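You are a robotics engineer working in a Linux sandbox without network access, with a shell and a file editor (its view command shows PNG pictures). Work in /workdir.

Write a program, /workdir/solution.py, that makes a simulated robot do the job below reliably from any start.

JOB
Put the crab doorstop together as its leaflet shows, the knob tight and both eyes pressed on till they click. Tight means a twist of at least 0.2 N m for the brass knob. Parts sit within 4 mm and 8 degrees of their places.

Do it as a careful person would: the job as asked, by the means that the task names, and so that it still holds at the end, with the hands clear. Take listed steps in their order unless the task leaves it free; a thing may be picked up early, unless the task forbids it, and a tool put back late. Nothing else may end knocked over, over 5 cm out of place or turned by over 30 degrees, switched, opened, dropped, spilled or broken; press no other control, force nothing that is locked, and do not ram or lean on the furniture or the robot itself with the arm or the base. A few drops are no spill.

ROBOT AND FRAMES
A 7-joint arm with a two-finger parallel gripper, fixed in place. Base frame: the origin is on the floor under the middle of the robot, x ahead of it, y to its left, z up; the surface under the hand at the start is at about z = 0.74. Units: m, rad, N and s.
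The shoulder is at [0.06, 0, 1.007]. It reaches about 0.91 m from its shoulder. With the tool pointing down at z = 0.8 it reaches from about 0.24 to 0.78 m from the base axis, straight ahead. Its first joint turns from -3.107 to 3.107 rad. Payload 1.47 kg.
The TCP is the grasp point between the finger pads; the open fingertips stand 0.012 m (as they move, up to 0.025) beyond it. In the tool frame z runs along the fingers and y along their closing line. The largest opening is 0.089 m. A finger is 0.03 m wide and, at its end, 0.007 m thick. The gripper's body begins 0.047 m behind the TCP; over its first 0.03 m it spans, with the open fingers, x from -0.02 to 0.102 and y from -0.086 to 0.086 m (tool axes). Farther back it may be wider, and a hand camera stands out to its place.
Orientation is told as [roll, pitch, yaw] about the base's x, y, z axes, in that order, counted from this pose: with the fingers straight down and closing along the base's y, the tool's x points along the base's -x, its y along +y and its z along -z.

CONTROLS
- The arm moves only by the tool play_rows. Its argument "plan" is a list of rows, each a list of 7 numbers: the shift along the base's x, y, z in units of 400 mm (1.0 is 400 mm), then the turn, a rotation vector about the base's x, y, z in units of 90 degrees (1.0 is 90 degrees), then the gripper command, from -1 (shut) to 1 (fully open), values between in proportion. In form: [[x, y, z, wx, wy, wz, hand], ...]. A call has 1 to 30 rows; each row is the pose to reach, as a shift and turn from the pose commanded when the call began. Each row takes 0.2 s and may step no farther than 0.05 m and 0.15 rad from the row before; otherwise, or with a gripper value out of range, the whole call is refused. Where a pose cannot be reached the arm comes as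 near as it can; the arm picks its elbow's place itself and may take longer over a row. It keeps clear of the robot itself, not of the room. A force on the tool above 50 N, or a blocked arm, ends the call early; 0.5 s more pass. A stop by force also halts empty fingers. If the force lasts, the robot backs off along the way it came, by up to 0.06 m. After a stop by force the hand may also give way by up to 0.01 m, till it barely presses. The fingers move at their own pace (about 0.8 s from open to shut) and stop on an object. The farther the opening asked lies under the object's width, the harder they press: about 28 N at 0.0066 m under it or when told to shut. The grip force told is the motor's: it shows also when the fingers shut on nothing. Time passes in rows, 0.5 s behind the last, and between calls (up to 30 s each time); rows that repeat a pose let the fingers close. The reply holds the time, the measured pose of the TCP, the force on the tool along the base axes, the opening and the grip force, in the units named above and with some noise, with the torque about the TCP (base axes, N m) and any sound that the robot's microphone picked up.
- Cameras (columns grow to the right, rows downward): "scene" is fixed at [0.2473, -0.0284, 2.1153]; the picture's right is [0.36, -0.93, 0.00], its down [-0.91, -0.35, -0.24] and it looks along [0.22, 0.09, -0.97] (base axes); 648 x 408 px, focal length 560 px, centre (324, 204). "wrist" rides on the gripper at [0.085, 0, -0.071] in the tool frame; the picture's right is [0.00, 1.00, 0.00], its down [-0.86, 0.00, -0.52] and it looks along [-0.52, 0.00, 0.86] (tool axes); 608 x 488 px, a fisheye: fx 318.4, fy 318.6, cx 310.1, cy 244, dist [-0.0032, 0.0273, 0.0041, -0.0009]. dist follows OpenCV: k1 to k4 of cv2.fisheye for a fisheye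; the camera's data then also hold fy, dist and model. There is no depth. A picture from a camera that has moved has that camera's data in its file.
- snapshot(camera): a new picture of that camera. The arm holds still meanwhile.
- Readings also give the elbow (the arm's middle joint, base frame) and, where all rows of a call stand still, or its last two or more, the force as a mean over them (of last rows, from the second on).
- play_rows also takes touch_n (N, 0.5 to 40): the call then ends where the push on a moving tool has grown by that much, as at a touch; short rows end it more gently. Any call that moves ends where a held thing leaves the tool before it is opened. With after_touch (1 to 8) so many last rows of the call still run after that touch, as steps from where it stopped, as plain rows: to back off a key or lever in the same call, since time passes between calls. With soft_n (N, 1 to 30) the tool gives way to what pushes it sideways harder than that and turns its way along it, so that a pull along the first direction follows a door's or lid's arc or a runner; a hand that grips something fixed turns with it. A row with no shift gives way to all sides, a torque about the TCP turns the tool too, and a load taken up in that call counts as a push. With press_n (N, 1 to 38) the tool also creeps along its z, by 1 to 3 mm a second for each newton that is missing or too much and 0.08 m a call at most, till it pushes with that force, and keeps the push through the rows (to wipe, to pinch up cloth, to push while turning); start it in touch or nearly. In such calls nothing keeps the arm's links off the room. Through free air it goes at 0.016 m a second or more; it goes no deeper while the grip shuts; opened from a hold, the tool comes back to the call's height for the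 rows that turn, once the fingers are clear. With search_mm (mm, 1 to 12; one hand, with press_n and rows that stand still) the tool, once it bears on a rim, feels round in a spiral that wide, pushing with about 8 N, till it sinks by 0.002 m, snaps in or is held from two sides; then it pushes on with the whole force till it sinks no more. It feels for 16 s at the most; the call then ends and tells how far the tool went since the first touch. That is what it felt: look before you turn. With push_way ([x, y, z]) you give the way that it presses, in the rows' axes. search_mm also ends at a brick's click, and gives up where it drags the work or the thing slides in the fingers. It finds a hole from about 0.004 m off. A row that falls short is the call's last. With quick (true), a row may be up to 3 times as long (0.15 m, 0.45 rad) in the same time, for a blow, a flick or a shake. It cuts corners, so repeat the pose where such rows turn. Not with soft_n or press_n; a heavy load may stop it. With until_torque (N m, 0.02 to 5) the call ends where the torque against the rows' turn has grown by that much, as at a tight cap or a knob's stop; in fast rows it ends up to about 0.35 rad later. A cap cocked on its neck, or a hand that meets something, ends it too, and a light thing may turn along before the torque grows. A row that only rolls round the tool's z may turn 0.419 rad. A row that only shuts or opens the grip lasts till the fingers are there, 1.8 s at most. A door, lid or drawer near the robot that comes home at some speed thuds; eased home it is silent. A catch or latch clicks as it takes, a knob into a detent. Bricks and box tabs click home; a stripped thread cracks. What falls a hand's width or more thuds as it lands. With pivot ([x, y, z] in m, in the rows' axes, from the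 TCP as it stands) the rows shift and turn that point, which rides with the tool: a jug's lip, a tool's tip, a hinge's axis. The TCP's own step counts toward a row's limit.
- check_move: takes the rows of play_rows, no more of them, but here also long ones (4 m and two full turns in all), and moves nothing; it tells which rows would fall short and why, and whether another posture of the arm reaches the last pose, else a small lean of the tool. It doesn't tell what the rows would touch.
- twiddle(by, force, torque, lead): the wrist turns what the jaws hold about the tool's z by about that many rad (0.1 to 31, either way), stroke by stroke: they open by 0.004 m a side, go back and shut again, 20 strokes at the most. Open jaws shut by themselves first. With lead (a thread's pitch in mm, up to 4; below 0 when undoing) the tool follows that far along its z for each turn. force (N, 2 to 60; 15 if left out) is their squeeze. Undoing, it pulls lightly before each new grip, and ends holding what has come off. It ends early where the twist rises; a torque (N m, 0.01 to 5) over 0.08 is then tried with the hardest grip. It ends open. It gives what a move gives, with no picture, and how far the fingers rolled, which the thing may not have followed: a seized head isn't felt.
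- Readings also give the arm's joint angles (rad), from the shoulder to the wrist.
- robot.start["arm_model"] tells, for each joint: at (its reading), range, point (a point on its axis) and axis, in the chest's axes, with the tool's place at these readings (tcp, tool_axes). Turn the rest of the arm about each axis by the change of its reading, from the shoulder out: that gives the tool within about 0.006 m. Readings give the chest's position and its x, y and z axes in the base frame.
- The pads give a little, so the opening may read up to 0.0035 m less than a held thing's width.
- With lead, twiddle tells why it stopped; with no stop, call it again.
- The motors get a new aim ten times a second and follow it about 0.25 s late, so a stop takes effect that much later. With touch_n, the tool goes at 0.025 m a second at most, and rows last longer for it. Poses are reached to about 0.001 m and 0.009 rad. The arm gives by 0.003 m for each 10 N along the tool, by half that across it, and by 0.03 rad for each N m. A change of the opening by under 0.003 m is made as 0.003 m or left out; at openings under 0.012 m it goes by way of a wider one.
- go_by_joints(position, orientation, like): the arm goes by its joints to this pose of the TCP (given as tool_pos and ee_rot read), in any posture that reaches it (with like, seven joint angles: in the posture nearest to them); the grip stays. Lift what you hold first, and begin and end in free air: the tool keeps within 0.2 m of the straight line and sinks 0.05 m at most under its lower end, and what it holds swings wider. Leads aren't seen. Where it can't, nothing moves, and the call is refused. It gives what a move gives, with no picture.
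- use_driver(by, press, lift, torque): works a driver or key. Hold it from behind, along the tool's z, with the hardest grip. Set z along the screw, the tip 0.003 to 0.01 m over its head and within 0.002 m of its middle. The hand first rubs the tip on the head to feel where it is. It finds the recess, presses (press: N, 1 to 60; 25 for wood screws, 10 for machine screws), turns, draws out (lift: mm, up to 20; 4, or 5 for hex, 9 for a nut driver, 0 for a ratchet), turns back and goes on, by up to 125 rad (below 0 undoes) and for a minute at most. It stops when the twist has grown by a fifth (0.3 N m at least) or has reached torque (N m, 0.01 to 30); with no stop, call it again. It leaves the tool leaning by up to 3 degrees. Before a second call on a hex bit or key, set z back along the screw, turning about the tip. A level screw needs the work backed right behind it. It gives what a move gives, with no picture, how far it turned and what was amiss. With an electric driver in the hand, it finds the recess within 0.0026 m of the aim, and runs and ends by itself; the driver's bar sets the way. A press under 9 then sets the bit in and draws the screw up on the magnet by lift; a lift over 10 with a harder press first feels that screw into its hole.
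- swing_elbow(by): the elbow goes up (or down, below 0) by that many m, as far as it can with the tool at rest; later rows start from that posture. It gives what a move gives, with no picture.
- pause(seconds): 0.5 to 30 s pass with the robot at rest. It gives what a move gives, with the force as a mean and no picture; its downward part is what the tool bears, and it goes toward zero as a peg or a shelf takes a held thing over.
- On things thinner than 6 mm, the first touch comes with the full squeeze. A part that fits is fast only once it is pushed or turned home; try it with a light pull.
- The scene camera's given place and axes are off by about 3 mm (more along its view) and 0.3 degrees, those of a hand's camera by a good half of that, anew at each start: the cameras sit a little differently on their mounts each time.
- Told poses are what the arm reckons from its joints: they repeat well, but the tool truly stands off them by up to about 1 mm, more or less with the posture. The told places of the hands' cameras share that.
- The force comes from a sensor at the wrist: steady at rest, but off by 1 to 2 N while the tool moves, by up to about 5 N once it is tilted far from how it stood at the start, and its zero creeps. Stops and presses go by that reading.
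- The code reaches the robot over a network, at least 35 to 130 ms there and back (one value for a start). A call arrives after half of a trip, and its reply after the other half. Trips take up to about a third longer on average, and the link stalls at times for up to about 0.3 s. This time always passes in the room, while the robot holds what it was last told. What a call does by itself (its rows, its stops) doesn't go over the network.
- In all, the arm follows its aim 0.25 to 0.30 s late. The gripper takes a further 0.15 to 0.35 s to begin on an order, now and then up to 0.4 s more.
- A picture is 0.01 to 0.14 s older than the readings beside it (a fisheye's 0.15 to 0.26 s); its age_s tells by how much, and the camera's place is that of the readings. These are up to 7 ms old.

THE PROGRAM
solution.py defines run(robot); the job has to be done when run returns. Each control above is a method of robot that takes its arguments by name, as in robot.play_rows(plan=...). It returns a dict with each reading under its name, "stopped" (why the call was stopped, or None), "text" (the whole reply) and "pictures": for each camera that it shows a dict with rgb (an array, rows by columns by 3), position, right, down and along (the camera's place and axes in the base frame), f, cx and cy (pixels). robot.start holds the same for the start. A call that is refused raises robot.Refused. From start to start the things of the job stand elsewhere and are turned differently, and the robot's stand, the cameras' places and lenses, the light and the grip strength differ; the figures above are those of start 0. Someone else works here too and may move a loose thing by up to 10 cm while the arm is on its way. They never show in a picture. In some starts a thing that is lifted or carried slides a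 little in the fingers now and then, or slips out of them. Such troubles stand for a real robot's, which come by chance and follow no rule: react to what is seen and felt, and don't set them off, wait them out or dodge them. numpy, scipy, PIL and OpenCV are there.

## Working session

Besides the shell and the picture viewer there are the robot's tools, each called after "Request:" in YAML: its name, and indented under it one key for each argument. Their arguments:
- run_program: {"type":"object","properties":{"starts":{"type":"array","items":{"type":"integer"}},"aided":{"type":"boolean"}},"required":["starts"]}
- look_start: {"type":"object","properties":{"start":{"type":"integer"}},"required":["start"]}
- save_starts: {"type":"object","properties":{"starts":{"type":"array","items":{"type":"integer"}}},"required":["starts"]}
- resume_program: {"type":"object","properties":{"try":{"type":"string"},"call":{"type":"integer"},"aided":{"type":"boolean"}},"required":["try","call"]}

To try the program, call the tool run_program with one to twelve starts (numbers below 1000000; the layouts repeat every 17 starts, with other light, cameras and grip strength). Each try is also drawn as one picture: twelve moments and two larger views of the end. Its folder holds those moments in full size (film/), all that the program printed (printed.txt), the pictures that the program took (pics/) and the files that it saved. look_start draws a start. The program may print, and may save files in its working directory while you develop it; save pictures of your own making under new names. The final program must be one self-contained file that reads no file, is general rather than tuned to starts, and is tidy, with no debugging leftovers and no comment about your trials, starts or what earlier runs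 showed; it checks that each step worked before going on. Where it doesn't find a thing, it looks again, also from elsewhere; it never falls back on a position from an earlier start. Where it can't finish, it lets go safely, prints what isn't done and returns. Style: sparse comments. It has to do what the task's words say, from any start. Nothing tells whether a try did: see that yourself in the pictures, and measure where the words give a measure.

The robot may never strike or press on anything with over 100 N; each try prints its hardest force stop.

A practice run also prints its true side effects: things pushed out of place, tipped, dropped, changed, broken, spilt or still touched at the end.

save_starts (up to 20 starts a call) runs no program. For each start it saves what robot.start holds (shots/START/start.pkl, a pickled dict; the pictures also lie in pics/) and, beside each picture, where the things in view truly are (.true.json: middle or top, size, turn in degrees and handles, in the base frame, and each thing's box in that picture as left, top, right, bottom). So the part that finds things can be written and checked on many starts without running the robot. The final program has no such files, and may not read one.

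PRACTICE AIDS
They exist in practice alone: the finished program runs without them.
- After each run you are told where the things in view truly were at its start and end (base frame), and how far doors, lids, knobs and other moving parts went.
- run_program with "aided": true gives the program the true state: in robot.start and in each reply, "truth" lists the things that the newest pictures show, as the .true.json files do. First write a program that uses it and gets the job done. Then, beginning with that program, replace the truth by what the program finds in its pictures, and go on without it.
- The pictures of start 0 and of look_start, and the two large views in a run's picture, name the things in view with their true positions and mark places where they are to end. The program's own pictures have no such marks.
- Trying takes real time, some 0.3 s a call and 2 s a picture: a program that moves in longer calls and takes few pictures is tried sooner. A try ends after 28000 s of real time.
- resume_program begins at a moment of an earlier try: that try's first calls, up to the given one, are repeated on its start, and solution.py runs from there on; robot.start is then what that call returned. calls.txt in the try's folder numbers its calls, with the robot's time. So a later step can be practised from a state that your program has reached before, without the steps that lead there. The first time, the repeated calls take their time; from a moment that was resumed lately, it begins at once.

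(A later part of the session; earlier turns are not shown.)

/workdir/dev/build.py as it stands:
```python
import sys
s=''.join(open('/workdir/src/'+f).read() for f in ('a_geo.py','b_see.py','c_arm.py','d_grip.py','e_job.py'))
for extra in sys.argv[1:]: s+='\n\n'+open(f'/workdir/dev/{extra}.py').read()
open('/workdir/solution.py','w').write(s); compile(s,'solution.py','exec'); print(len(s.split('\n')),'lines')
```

```bash
cd /workdir; sed -n 381,721p src/e_job.py; cat dev/dev.py dev/s.sh
```

```text
    def best_belly_place(self):
        movable = [part for part in self.loose() if not racked(part)]
        fixed = self.things(self.belly, *self.fitted(), *movable)
        margin = 0.5 if self.fitted() else 3
        if all(self.room(self.belly.pose, t) > margin for t in fixed) and self.within_reach(self.belly.pose):
            return self.belly.pose
        best = math.inf, None
        for shift in sorted(itertools.product(range(-60, 61, 5), repeat=2), key=norm):
            frame = pose(*shift) @ self.belly.pose
            cost = any(shift) * 0.7 + norm(shift) / 40
            if cost < best[0]:
                cost += sum(2 * max(0, 5 - self.room(frame, t)) for t in fixed)
            if cost < best[0]:
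                cost += sum(self.room(frame, t) < 5 for t in movable) + 50 * (not self.within_reach(frame))
                cost += 5 * max(0, 3 - clearance([t.at(pose(*shift) @ t.pose) for t in self.fitted()], fixed, 3))
                best = min(best, (cost, frame), key=lambda option: option[0])
        return best[1]

    def free_places(self, part, rest, obstacles):
        """Poses on bare table, the nearest, roomiest and easiest to reach first."""
        gaps = self.ground.gaps(self.things(part) + obstacles)
        spots = Ground.SPOTS[::4, ::4].reshape(-1, 3)
        spots = spots[(spots[:, 0] > 380) & (abs(spots[:, 1]) < 400)]
        effort = norm((spots - part.middle)[:, :2], axis=1) + 2 * np.maximum(norm(spots - SHOULDER, axis=1) - 780, 0)
        options = []
        for turn in range(-180, 180, 30):
            laid = part.at(pose(rz=heading(part.pose) + turn) @ rest)
            shifts = spots - laid.middle * (1, 1, 0)
            gap = self.ground.lookup(gaps, shifts[:, None] + laid.cloud).min(1)
            costs = effort + abs(turn) / 3 - 4 * np.minimum(gap, 35)
            options += [(cost, shift, laid.pose) for cost, shift in zip(costs[gap > 12], shifts[gap > 12])]
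        return (pose(*shift) @ frame for _, shift, frame in sorted(options, key=lambda option: option[0]))

    def ways_to_lay(self, part):
        """Upright, else on its side, else anyhow; each with the grips of which one must then fit."""
        kind, upright = part.kind, RESTS[part.kind][0]
        yield upright, self.seat_grips(part) or grips(kind)
        if tilt(part.pose) > 30 and kind != 'shell':
            spun = [RESTS[kind][1] @ pose(rz=spin) for spin in range(0, 360, 30)]
            for rest in spun if kind in ROUND else ON_ITS_SIDE:
                yield rest, first(2, turning_grips(kind, rest, upright))
            if kind == 'knob':
                yield RESTS[kind][2], first(2, turning_grips(kind, RESTS[kind][2], RESTS[kind][1]))
        # A limb that is left leaning falls on its side.
        for lean in (40, -40, 0) if kind in LIMBS and abs(part.pose[2, 1]) < 0.5 else (0,):
            laid = part.at(pose(rx=lean) @ pose(rz=90 - heading(part.pose @ pose(rz=90))) @ part.pose)
            yield inv(levelled(laid.pose)) @ raised(laid.pose, -laid.bottom), None

    def plan_shift(self, part, belly, keep_clear=()):
        """A grip and a new place for a part."""
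        def suits(frame, grip, onward):
            roughly = nudged(frame, part.shape.middle, np.outer((0, 1, -1), (7, 5, 0, 0, 0, 3)))
            return (self.fits(part, frame, grip) and self.room(belly, part.at(frame)) >= 10
                    and (onward is None or any(all(self.fits(part, at, then) for at in roughly) for then in onward)))

        obstacles = [*keep_clear, self.belly.at(belly)] + [Thing(kind, belly @ seat) for kind, seat in LIMB_SEATS]
        for rest, onward in self.ways_to_lay(part):
            ways = ([self.hold] if part is self.held else
                    (grip for grip in turning_grips(part.kind, part.pose, rest) if self.fits(part, part.pose, grip)))
            for grip in first(3, (grip for grip in ways if grip.handy(rest))):
                places = (frame for frame in self.free_places(part, rest, obstacles)
                          if max(apart(frame, part.pose)) > 15 and in_reach(pose(4) @ frame @ grip.pose)
                          and (onward is None or any(in_reach(frame @ then.pose) for then in onward)))
                for frame in itertools.islice(places, 200):
                    if suits(frame, grip, onward):
                        return part, grip, frame
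        return None

    def plan_clearing(self, part, belly):
        """A plan to shift another part that keeps the hand from this one."""
        ways = [grip for rest in RESTS[part.kind] for grip in first(80, turning_grips(part.kind, part.pose, rest))]
        blocked = [(list(self.in_the_way(part, part.pose, grip)), grip) for grip in ways if in_reach(part.pose @ grip.pose)]
        movable, tried = self.parts if self.anchor() is self.belly else self.loose(), []
        for others, grip in sorted(blocked, key=lambda option: sum(1 + (t.seat is not None) for t in option[0])):
            if set(others) <= set(movable):
                for other in set(others) - set(tried):
                    tried.append(other)
                    plan = self.plan_shift(other, belly, hand(part.pose @ grip.pose, grip.opening))
                    if plan:
                        return plan
        return None

    def plan_escape(self, part):
        """Slides that free a part between the limbs: the crab backs off, or shoves it outwards and returns."""
        def gap(shift, things, enough):
            return clearance([t.at(pose(*shift) @ t.pose) for t in crab], things, enough)

        crab = [self.belly, *self.fitted()]
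        others = self.things(part, *crab)
        if gap((0, 0), [part], 25) == 25 or part.bottom > 5:
            return []
        spare = gap((0, 0), others, 2)
        shifts = [shift for shift in np.mgrid[-90:91:10, -90:91:10].reshape(2, -1).T
                  if all(gap(shift * share, others, 2) >= spare for share in (1, 0.7, 0.35))]
        back = max((shift for shift in shifts if shift[0] <= 0), key=lambda s: gap(s, [part], 30) - norm(s) / 10)
        if gap(back, [part], 30) > 25:
            return [back]
        outwards = (part.middle - self.belly.middle)[:2]
        shove = max(shifts, key=lambda shift: shift @ outwards / norm(outwards) - norm(shift) / 2)
        return [shift for shift in (shove, back - shove) if shift.any()]

    def shift(self, part, grip, frame):
        tangled = part is not self.held and clearance([part], [self.belly, *self.fitted()]) < 5
        if part is not self.held:
            self.pick(part, grip)
        with self.trying(frame @ grip.pose):
            self.set_down(frame)
        self.mishaps = []
        if tangled or tilt(frame) > 30 or self.missing(*ORDER):
            self.survey()

    def relocate(self, part, belly):
        plan = self.plan_shift(part, belly) or (part is not self.held and self.plan_clearing(part, belly))
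        if plan:
            return self.shift(*plan)
        slides = [] if part is self.held else self.plan_escape(part)
        if not slides:
            self.mishaps = []
            raise Trouble(f'there is no way to move the {NAMES[part.kind]}')
        for shift in slides:
            self.slide_crab(shift)
        self.survey()

    def slide_crab(self, shift):
        handle = self.anchor()
        ways = [grip for grip in grips(handle.kind)
                if all(self.fits(handle, at, grip) for at in (handle.pose, pose(*shift) @ handle.pose))]
        if not ways:
            self.mishaps = []
            raise Trouble('the hand cannot get at the crab')
        with self.trying(handle.pose @ ways[0].pose):
            self.grasp(handle, ways[0])
        self.arm.move(pose(*np.multiply(shift, 1 + 3.5 / norm(shift))) @ self.arm.aim, 4)
        self.release(ways[0])
        self.put_crab(pose(*shift))
        self.track_crab(self.look())

    def make_room(self):
        """Does one thing that clears the way for the limbs; tells whether any was needed."""
        if self.anchor() is not self.belly:
            return False
        frame = self.best_belly_place()
        for part in self.loose():
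            if not racked(part) and self.room(frame, part) < 5:
                self.relocate(part, frame)
                return True
        if apart(frame, self.belly.pose)[0] > 1:
            self.slide_crab((frame - self.belly.pose)[:2, 3])
            return True
        return False

    # ------------------------------------------------------------ assembling

    def goal(self, kind, seat, grip):
        """Where a part has to go; a round one turned so that the camera is behind it."""
        frame = self.belly.pose @ seat
        if kind == 'eye' and self.anchor() is not self.belly:
            frame = self.anchor().pose @ inv(SHELL_SEAT) @ seat
        if kind in ROUND:
            frame = frame @ pose(rz=-90 - heading(grip.pose @ FINGERS_DOWN))
        return frame

    def seat_grips(self, part, seats=None):
        """The grips with which the part can be put on one of its open seats."""
        seats = seats or [seat for kind, seat in self.open_steps() if kind == part.kind]
        return [grip for grip in grips(part.kind) if not (part.kind == 'knob' and grip.awkward)
                and any(self.fits(part, self.goal(part.kind, seat, grip), grip) for seat in seats)]

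    def take(self, kind):
        """Picks up a part and tells its seat, or first lays one out so that it can be picked up."""
        parts = [part for part in self.loose() if part.kind == kind]
        if not parts:
            raise Trouble(f'no {NAMES[kind]} is to be seen')
        plans = []
        for part in parts:
            ways = [grip for grip in grips(kind) if tilt(part.pose) < 30 and self.fits(part, part.pose, grip)]
            options = [(seat, grip) for k, seat in self.open_steps() if k == kind and ways
                       for grip in first(1, (grip for grip in self.seat_grips(part, [seat]) if grip in ways))]
            plans += [((racked(part), len(options), grip.awkward, norm(part.middle - (self.belly.pose @ seat)[:3, 3])),
                       part, seat, grip) for seat, grip in options]
            if not options and not racked(part) and (plan := self.plan_shift(part, self.belly.pose)):
                return self.shift(*plan)
        if not plans:
            return self.relocate(parts[0], self.belly.pose)
        _, part, seat, grip = min(plans, key=lambda plan: plan[0])
        self.pick(part, grip)
        return seat

    def lower(self, seat, aside):
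        """Lowers the held part onto its seat; tells whether it went down far enough."""
        def height():
            self.check_hold()
            return (self.arm.tool @ self.in_hand)[2, 3] - goal[2, 3]

        kind = self.held.kind
        hover = raised(self.goal(kind, seat, self.hold), ENTRY[kind] + 16) @ inv(self.in_hand)
        # The carapace would hide the belly, so it is held aside for the look.
        view = self.look(pose(-100, 0, 10) @ hover if kind == 'shell' else hover)
        self.track_held(view)
        self.track_crab(view)
        goal = self.goal(kind, seat, self.hold)
        if kind in ROUND:
            goal = goal @ pose(rz=heading(inv(goal) @ self.held.pose))
        tool = goal @ inv(self.in_hand) @ pose(*aside)
        if kind == 'shell':
            self.arm.move(raised(tool, ENTRY[kind] + 26))
        self.arm.steer(raised(tool, ENTRY[kind] + 3))
        self.arm.sounds = ''
        self.arm.feel(raised(tool, -1.5), 5)
        for _ in range(2):
            if kind not in ROUND and 1.5 < height() < ENTRY[kind] - 0.5:
                self.arm.press(5)
        if kind not in LIMBS and height() > LANDING[kind]:
            self.arm.grope()
        return height() < LANDING[kind]

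    def tighten(self):
        """Screws the knob down; tells whether it got tight on the carapace, and else undoes it."""
        rolled, tight = self.arm.twist(58, KNOB_TORQUE)
        if tight and rolled > 20:
            return True
        self.arm.unscrew(rolled + 3)
        return False

    def press_home(self, eye):
        """Presses the eye ever harder with the shut fingertips; tells whether it clicked."""
        def clicked():
            return 'snap' in self.arm.sounds.rpartition('pop')[2]

        top = moved(eye.pose, (0, 0, EYE_HEIGHT + fingertip(0)))
        tool = pose(*top, rz=heading(self.belly.pose) - 90) @ FINGERS_DOWN
        self.arm.grip(0)
        self.arm.steer(raised(tool, 8))
        if self.arm.feel(raised(tool, -3), 5):
            for force in (14, 22, 30, 38):
                if not clicked():
                    self.arm.press(force)
            if not clicked():
                self.arm.feel(raised(self.arm.aim, -2), 5, 0.3)
        self.arm.move(raised(self.arm.aim, 25), 15)
        self.arm.grip(FULL_OPENING)
        return clicked()

    def holds_fast(self, part):
        """Tries a part with a light pull; if it gives, it is in the hand again."""
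        try:
            self.pick(part, self.hold)
        except Caught:
            return True
        return False

    def confirm(self, part, seat):
        found = recognise(self.look(), part, self.things(part), ON_SEAT)
        if not (found and self.sits(found, seat)):
            self.lose(part)
            raise Trouble(f'the {NAMES[part.kind]} is not seated')
        part.pose, part.seat = found.pose, seat

    def mount(self, kind, seat):
        part = self.held
        for aside in ((0, 0), (0.9, 0), (-0.9, 0), (0, 0)):
            if self.lower(seat, aside) and (kind != 'knob' or self.tighten()):
                break
            self.lift(16)
        else:
            raise Trouble(f'the {NAMES[kind]} does not go on')
        self.let_go()
        if kind in ROUND:
            part.pose = self.goal(kind, seat, self.hold)
        if kind == 'eye' and not (self.press_home(part) or self.holds_fast(part)):
            raise Trouble('the eye does not click')
        self.fastened.append(seat)
        self.confirm(part, seat)

    def advance(self):
        """Fits the next part, after whatever has to be moved for it."""
        for _ in range(12):
            kind = self.open_steps()[0][0]
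            seat = None if self.make_room() else self.take(kind)
            if seat is not None:
                return self.mount(kind, seat)
        raise Trouble(f'no way was found to get at the {NAMES[kind]}')

    def withdraw(self):
        """Gets the hand up and away; a part that has got away is struck off."""
        self.arm.rest(0.5)
        if self.held and self.arm.gap < 3:
            self.held.pose = self.arm.tool @ self.in_hand
            self.lose(self.held)
            self.held = None
            self.arm.grip(self.hold.opening)
        elif not self.held and self.arm.opening == 0:
            self.arm.grip(self.arm.gap + 10)
        if self.arm.aim[2, 3] < 150:
            self.arm.lift(150 - self.arm.aim[2, 3], 8)
        if not self.held:
            self.arm.grip(FULL_OPENING)

    def recover(self):
        self.withdraw()
        if not self.belly:
            return self.begin()
        self.survey()
        if self.held:
            self.relocate(self.held, self.belly.pose)

    def assemble(self):
        self.arm.swing(HOME)
        troubles, fresh = [], False
        while len(troubles) < 14:
            try:
                if not fresh:
                    self.recover()
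                if not self.open_steps():
                    return
                self.advance()
                troubles, self.mishaps = [], []
                # All is looked over before the carapace hides the hubs, and at the end.
                fresh = len(self.fitted()) not in (len(LIMB_SEATS), len(STEPS))
            except (Trouble, self.arm.robot.Refused) as trouble:
                troubles.append(trouble)
                fresh = False
        raise troubles[-1]

    def leave(self):
        """Lays down what is held and clears the work."""
        self.withdraw()
        if self.held:
            self.relocate(self.held, self.belly.pose)
        self.travel(HOME)


def run(robot):
    job = Job(robot)
    try:
        job.assemble()
        print('The crab doorstop is together.')
    except (Trouble, robot.Refused) as trouble:
        print(f'Stopped: {trouble}. Not fitted:', ', '.join(NAMES[kind] for kind, _ in job.open_steps()))
        with contextlib.suppress(Trouble, robot.Refused):
            job.leave()
# dev logging: trace.txt, views.pkl
import pickle, time, traceback, os
np.set_printoptions(precision=2, suppress=True, linewidth=220)
_T = open('trace.txt', 'w') if not globals().get('OFFLINE') else None
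_S = {'n': 0, 'job': None, 'depth': 0, 'clock': 0, 'calls': 0}
def say(*a):
    if _T: print(f"[{_S['calls']:3d} {_S['clock']:5.0f}]" + ' ' * _S['depth'], *a, file=_T, flush=True)
    else: print(*a)
def six(T): return np.r_[T[:3, 3], Rotation.from_matrix(T[:3, :3]).as_rotvec() / DEG]
def short(a):
    if isinstance(a, Thing): return f'{a.kind}{six(a.pose).round(1).tolist()}'.replace(' ', '')
    if isinstance(a, np.ndarray) and a.shape == (4, 4): return str(six(a).round(1).tolist()).replace(' ', '')
    if isinstance(a, Grip): return f'grip(w{a.width},awk{a.awkward:.0f},{short(a.pose)})'
    if isinstance(a, (str, int, bool)): return str(a)
    if isinstance(a, float): return f'{a:.2f}'
    return ''
def traced(cls, name):
    f = getattr(cls, name)
    def g(self, *a, **k):
        say(name, *map(short, a)); _S['depth'] += 1
        try:
            r = f(self, *a, **k)
            if r is not None and short(r): say('->', short(r))
            return r
        except Trouble as e:
            if not hasattr(e, 'said'): e.said = 1; say('TROUBLE', e)
            raise
        finally: _S['depth'] -= 1
    setattr(cls, name, g)
for _n in TRACED if 'TRACED' in globals() else 'begin survey mount pick shift lower confirm tighten press_home recover set_down slide_crab look_round lose'.split():
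    if hasattr(Job, _n): traced(Job, _n)
_look, _locate, _find_parts, _cal, _seek = Job.look, locate, Job.find_parts, calibrate, seek
def seek(views, kind, near, others):
    r = _seek(views, kind, near, others); say('seek', kind, near, 'v', getattr(views[0], 'n', ''), short(r) or 'NONE', r and np.array([tilt(r.pose), *[v.shows(r, others)[0] for v in views]])); return r
def _pack(t): return (t.kind, t.pose.copy(), t.seat) if t else None
def look(self, tool=None):
    v = _look(self, tool); v.n = _S['n']; _S['n'] += 1
    if _T:
        with open('views.pkl', 'ab') as f:
            pickle.dump(dict(pic=_S['pic'], gap=self.arm.gap, wood=self.wood, err=self.mount_error, things=[_pack(t) for t in self.things()],
                             held=_pack(self.held), in_hand=self.in_hand, truth=_S.get('truth'), call=_S['calls'], joints=self.arm.reading['joint angles']), f)
    return v
Job.look = look
def locate(view, thing, others, spread, about=None, **k):
    r = _locate(view, thing, others, spread, about, **k)
    import sys
    who = sys._getframe(1).f_code.co_name
    if who == 'recognise': who = sys._getframe(2).f_code.co_name
    if who not in ('spot', 'still_there', 'calibrate', '<listcomp>'):
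        ab = pose(*thing.pose[:3, 3], rz=heading(thing.pose)) if about is None else about
        say(f"v{getattr(view, 'n', '')} {who} {short(r)} d", six(inv(ab) @ r.pose @ inv(thing.pose) @ ab), 'shows', np.array(view.shows(r, others)), len(view.edges(r, others)))
    return r
def calibrate(views, belly):
    e, b = _cal(views, belly); say('mount error', six(e), 'belly', six(b)); return e, b
def find_parts(self, views):
    _find_parts(self, views); say('found', ' '.join(short(t) for t in self.things() if t.seat is None))
Job.find_parts = find_parts
_grip = Arm.grip
def grip(self, opening):
    _grip(self, opening)
    if opening == 0: say('shut on %.1f' % self.gap)
Arm.grip = grip
class _Robot:
    def __init__(s, r): s._r = r; s.start = r.start; s.Refused = r.Refused
    def __getattr__(s, n):
        f = getattr(s._r, n)
        def g(**k):
            try: r = f(**k)
            except s.Refused as e: say('REFUSED', n, e); raise
            if n == 'check_move':
                if 'fall short' in r['text']: say('SHORT', r['text'][:150])
                return r
            _S['calls'] += 1; _S['clock'] = r.get('clock', _S['clock'])
            if n == 'snapshot': _S['pic'] = r['pictures'][k['camera']]; _S['truth'] = r.get('truth')
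            extra = [l for l in r['text'].split('\n') if not l.startswith(('clock', 'tool_pos', 'ee_rot', 'ft_', 'finger_gap', 'grasp_force', 'joint', 'elbow', 'chest', 'mean force', 'taken', 'stops so far'))]
            opts = {a: b for a, b in k.items() if a not in ('plan', 'seconds', 'camera', 'position', 'orientation', 'like')}
            if n == 'go_by_joints': extra.append(str(r['joint angles']))
            if n == 'pause' and not extra: return r
            if extra or opts:
                say(n, opts, 'z %.1f' % (r['tool_pos'][2] * 1e3 - TABLE), 'F', np.array(r['ft_force']), 'Tz', r['ft_torque'][2], 'gap', r['finger_gap'], ' | '.join(extra).replace('the force on the tool changed by as much as was asked', 'touch').split('; the commanded pose')[0][:420])
            j = r.get('joint angles') or r.get('joint_angles')
            if j is not None and abs(j[6]) > 3.05: say('J7', j)
            return r
        return g
_run = run
def run(robot):
    t = time.process_time()
    try: _run(_Robot(robot))
    except Exception:
        say(traceback.format_exc()); print(traceback.format_exc()[-600:])
    say('cpu', round(time.process_time() - t))
#!/bin/bash
# summary of a run's traces
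for d in /workdir/runs/$1*; do echo "== $(basename $d)"; grep -E "INJECT|TROUBLE|Traceback|Error|shift|slide_crab|seek|J7|SHORT|REFUSED|cpu|out of reach|search_mm|-> False" $d/trace.txt | grep -v "injected slip" | sed -E 's/grip\((w[0-9.]+,awk[0-9]+),[^)]*\)/\1/; s/\.[0-9]+([],])/\1/g; s/the arm stopped: stopped in row [0-9]+: //; s/; the commanded.*//; s/play_rows \{.press_n.: 6.*touch:/search/; s/ +/ /g' | cut -c1-${2:-110} | head -${3:-30}; tail -1 $d/printed.txt | cut -c1-90; done
```

```bash
cd /workdir; cat dev/prep.py dev/res.py dev/x.py | head -80; ls runs | tail -15; df -h /workdir | tail -1
```

```text
# usage: prep.py run:view ... -> writes x.py and prints the call numbers
exec(open("/workdir/dev/lib.py").read())
import re
cases=[]
for a in sys.argv[1:]:
    run,k=a.split(':'); k=int(k); V=views(run)
    L=[l for l in open(f'/workdir/runs/{run}/calls.txt') if re.match(r'\s*\d+',l) and 'check_move' not in l]
    print(run,k,L[V[k]['call']-1].strip()[:80]); cases.append((run,k,V[k]['pic']['rgb'][100:110,100:110].tolist()))
open('/workdir/dev/x.py','w').write(f'''CASES = {cases!r}
def _run(robot):
    rgb = robot.start['pictures']['wrist']['rgb'][100:110, 100:110].astype(float)
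    run_, k, _ = min(CASES, key=lambda c: abs(rgb - np.array(c[2])).mean()); say('case', run_, k)
    job = restore(robot, run_, k)
    try:
        job.assemble(); print('The crab doorstop is together.')
    except (Trouble, robot.Refused) as trouble:
        print('Stopped:', trouble, [k for k, _ in job.open_steps()])
''')
def restore(robot, run_, k=-1):
    import glob
    f = open(glob.glob(f'/workdir/runs/{run_}*')[0] + '/views.pkl', 'rb'); V = []
    try:
        while True: V.append(pickle.load(f))
    except EOFError: pass
    d = V[k]
    if 'finger_gap' not in robot.start: robot.start = robot.pause(seconds=0.5)
    j = Job(robot); j.wood, j.mount_error = d['wood'], d['err']; j.arm.opening = j.arm.gap
    for kind, T, seat in d['things']:
        t = Thing(kind, T)
        if kind == 'belly': j.belly = t
        elif kind == 'leaflet': j.leaflet = t
        elif kind == 'board': j.boards.append(t)
        else:
            j.parts.append(t)
            if seat is not None: t.seat = next(s for _, s in STEPS if np.allclose(s, seat))
    if d['held']:
        j.held = Thing(*d['held'][:2]); j.parts.append(j.held); j.in_hand = d['in_hand']; j.arm.opening = 0
        j.hold = min(grips(j.held.kind), key=lambda g: (lambda a: a[0] + a[1])(apart(inv(g.pose), j.in_hand)))
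    j.ground = Ground([View(x['pic'], x['gap'], j.wood, j.mount_error) for x in V[:3]], [Thing(a, b) for a, b, c in V[6]['things'] if a != 'leaflet'])
    return j
def tr(r, name):
    return [(t['centre'], t['yaw'], t['tilt']) for t in r.get('truth', []) if t['name'] == name]
CASES = [('021_start6', 83, [[[113, 88, 58], [113, 88, 57], [113, 89, 58], [115, 90, 59], [115, 89, 59], [114, 88, 58], [116, 90, 59], [117, 91, 60], [121, 95, 63], [120, 94, 62]], [[113, 88, 57], [114, 89, 59], [113, 89, 58], [115, 90, 59], [116, 91, 59], [115, 89, 58], [117, 90, 60], [118, 93, 61], [120, 94, 62], [119, 93, 62]], [[111, 87, 56], [112, 87, 58], [112, 86, 57], [113, 87, 57], [114, 88, 59], [114, 89, 58], [115, 90, 59], [118, 93, 62], [117, 92, 62], [117, 91, 61]], [[109, 86, 56], [109, 84, 55], [111, 85, 56], [113, 88, 58], [114, 88, 58], [114, 88, 58], [116, 90, 59], [118, 93, 62], [119, 94, 64], [117, 93, 61]], [[109, 85, 56], [109, 84, 55], [111, 85, 57], [111, 86, 57], [112, 87, 57], [112, 87, 56], [115, 90, 59], [118, 92, 61], [121, 94, 64], [120, 95, 64]], [[108, 84, 56], [110, 85, 56], [112, 86, 57], [112, 87, 57], [111, 87, 57], [113, 88, 56], [118, 92, 61], [121, 95, 63], [122, 96, 65], [120, 94, 63]], [[108, 84, 55], [110, 86, 56], [112, 87, 57], [113, 88, 58], [113, 89, 58], [113, 90, 58], [119, 94, 62], [121, 95, 63], [121, 94, 63], [118, 91, 61]], [[108, 86, 56], [111, 87, 57], [113, 87, 58], [112, 87, 58], [113, 87, 57], [114, 89, 57], [118, 93, 61], [119, 94, 62], [119, 93, 63], [118, 91, 61]], [[109, 85, 56], [111, 85, 56], [113, 87, 57], [115, 90, 59], [114, 89, 58], [117, 91, 59], [119, 94, 62], [119, 93, 61], [118, 92, 62], [118, 91, 62]], [[108, 85, 56], [111, 85, 55], [113, 88, 57], [117, 91, 60], [116, 91, 59], [117, 92, 60], [118, 93, 62], [118, 93, 61], [117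, 91, 60], [115, 88, 58]]]), ('021_start10', 77, [[[125, 97, 62], [128, 100, 64], [122, 94, 59], [121, 94, 58], [124, 97, 61], [126, 99, 63], [125, 97, 61], [126, 96, 61], [127, 97, 60], [124, 96, 61]], [[119, 90, 58], [121, 91, 60], [122, 92, 60], [124, 95, 60], [125, 98, 62], [126, 97, 63], [128, 98, 64], [127, 96, 61], [126, 97, 61], [127, 98, 62]], [[116, 87, 55], [117, 87, 57], [125, 94, 62], [126, 97, 62], [126, 98, 63], [127, 96, 64], [129, 99, 65], [127, 97, 62], [126, 96, 61], [126, 98, 60]], [[116, 88, 56], [115, 87, 56], [121, 92, 58], [125, 94, 61], [127, 98, 63], [128, 97, 62], [129, 99, 63], [129, 100, 64], [127, 99, 63], [128, 100, 63]], [[116, 87, 55], [118, 90, 58], [119, 91, 57], [123, 93, 59], [125, 97, 62], [126, 97, 60], [126, 97, 61], [124, 95, 60], [124, 95, 61], [126, 98, 63]], [[116, 88, 56], [119, 91, 60], [121, 93, 60], [123, 95, 60], [125, 98, 63], [124, 95, 62], [124, 95, 61], [124, 96, 61], [127, 97, 62], [127, 99, 63]], [[114, 87, 54], [115, 89, 56], [117, 89, 58], [119, 91, 57], [123, 96, 60], [124, 98, 62], [127, 99, 65], [125, 98, 62], [128, 98, 62], [128, 100, 63]], [[111, 85, 53], [109, 84, 51], [114, 86, 55], [118, 88, 55], [125, 96, 60], [125, 98, 62], [130, 100, 65], [128, 98, 63], [127, 97, 61], [131, 104, 67]], [[110, 84, 52], [110, 83, 51], [115, 88, 56], [120, 91, 58], [124, 94, 61], [126, 99, 64], [127, 100, 63], [127, 96, 61], [127, 96, 60], [131, 103, 67]], [[110, 84, 52], [109, 82, 51], [117, 88, 58], [121, 93, 61], [126, 97, 65], [126, 99, 65], [126, 99, 61], [126, 98, 59], [127, 96, 60], [128, 99, 63]]]), ('021_start3', 58, [[[147, 112, 73], [149, 113, 74], [152, 116, 76], [154, 116, 76], [155, 117, 77], [154, 116, 75], [154, 115, 74], [155, 117, 76], [160, 120, 80], [162, 122, 81]], [[146, 109, 71], [148, 111, 72], [151,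 114, 75], [152, 115, 75], [154, 115, 76], [154, 115, 75], [154, 115, 75], [155, 117, 76], [160, 120, 80], [161, 122, 81]], [[146, 110, 72], [146, 110, 71], [149, 112, 73], [152, 114, 75], [154, 116, 77], [154, 116, 75], [153, 114, 74], [156, 116, 76], [160, 120, 80], [161, 122, 80]], [[143, 106, 69], [145, 109, 70], [149, 111, 72], [152, 114, 75], [154, 116, 76], [154, 115, 75], [153, 114, 74], [155, 117, 76], [159, 120, 79], [160, 121, 80]], [[142, 106, 69], [146, 110, 71], [148, 111, 72], [151, 114, 75], [153, 115, 76], [152, 115, 74], [152, 116, 75], [156, 119, 77], [160, 121, 79], [160, 122, 80]], [[142, 106, 69], [146, 111, 71], [148, 112, 72], [151, 114, 74], [152, 114, 75], [152, 114, 74], [154, 115, 75], [157, 118, 77], [160, 120, 79], [160, 121, 79]], [[143, 106, 69], [145, 109, 71], [148, 112, 72], [151, 114, 73], [152, 114, 73], [152, 114, 73], [154, 115, 74], [157, 117, 76], [158, 119, 78], [159, 120, 79]], [[143, 107, 70], [146, 110, 71], [149, 112, 73], [151, 113, 73], [151, 113, 72], [152, 114, 74], [155, 116, 75], [157, 118, 78], [159, 120, 80], [158, 119, 79]], [[141, 106, 68], [146, 110, 72], [148, 111, 73], [150, 113, 73], [150, 111, 72], [154, 115, 75], [155, 117, 76], [158, 118, 78], [158, 119, 79], [157, 118, 78]], [[140, 105, 68], [145, 109, 71], [147, 110, 72], [150, 112, 73], [151, 112, 73], [152, 114, 73], [155, 116, 75], [156, 117, 77], [158, 120, 79], [158, 119, 78]]]), ('021_start15', 74, [[[102, 72, 42], [103, 71, 42], [105, 74, 45], [107, 75, 46], [106, 73, 45], [110, 78, 48], [106, 76, 45], [108, 78, 47], [107, 79, 48], [111, 81, 49]], [[99, 71, 42], [100, 70, 41], [106, 76, 44], [109, 80, 48], [108, 76, 49], [109, 77, 48], [106, 75, 44], [106, 75, 45], [106, 77, 46], [112, 82, 52]], [[101, 73, 45], [100, 72, 43], [104, 74, 43], [106, 75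, 44], [109, 77, 47], [108, 77, 46], [107, 78, 44], [110, 78, 48], [106, 75, 45], [113, 81, 51]], [[98, 72, 42], [98, 70, 43], [102, 71, 43], [104, 74, 42], [109, 80, 47], [110, 78, 46], [107, 76, 44], [112, 82, 50], [112, 82, 51], [115, 85, 53]], [[100, 75, 43], [99, 71, 42], [105, 76, 47], [107, 78, 48], [107, 79, 47], [106, 77, 45], [105, 75, 42], [109, 76, 45], [112, 82, 48], [112, 86, 52]], [[101, 75, 44], [97, 70, 42], [105, 76, 47], [109, 79, 50], [106, 75, 46], [104, 73, 42], [105, 71, 40], [109, 75, 44], [113, 82, 47], [117, 88, 54]], [[102, 75, 46], [96, 71, 42], [100, 73, 41], [104, 75, 44], [102, 72, 43], [103, 72, 43], [103, 70, 40], [108, 75, 45], [113, 80, 48], [117, 85, 52]], [[96, 69, 41], [100, 72, 44], [103, 77, 44], [108, 78, 47], [106, 75, 44], [104, 75, 45], [105, 75, 43], [111, 79, 48], [114, 83, 52], [111, 80, 48]], [[96, 69, 41], [99, 73, 43], [104, 77, 44], [107, 79, 48], [109, 79, 47], [110, 78, 47], [108, 77, 45], [111, 81, 48], [112, 82, 51], [112, 82, 49]], [[92, 67, 39], [97, 71, 39], [102, 73, 41], [110, 82, 49], [110, 79, 46], [109, 78, 48], [108, 76, 46], [111, 79, 48], [112, 82, 49], [110, 80, 48]]])]
def _run(robot):
    rgb = robot.start['pictures']['wrist']['rgb'][100:110, 100:110].astype(float)
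    run_, k, _ = min(CASES, key=lambda c: abs(rgb - np.array(c[2])).mean()); say('case', run_, k)
    job = restore(robot, run_, k)
    try:
        job.assemble(); print('The crab doorstop is together.')
    except (Trouble, robot.Refused) as trouble:
        print('Stopped:', trouble, [k for k, _ in job.open_steps()])
027_start114
027_start115
027_start116
027_start117
027_start118
031_start112
031_start205
031_start211
031_start229
031_start230
031_start234
031_start248
031_start254
032_start117
032_start211
/dev/vda        252G  9.9G   72G  13% /
```

View /workdir/start0/pics/000_scene.png

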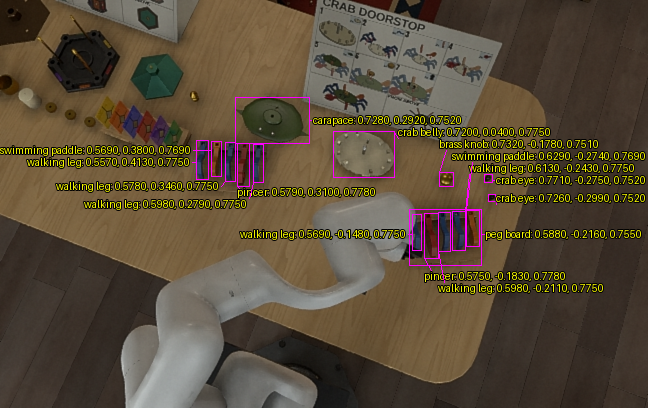

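```bash
cd /workdir; python dev/build.py dev
```

```text
1907 lines
```

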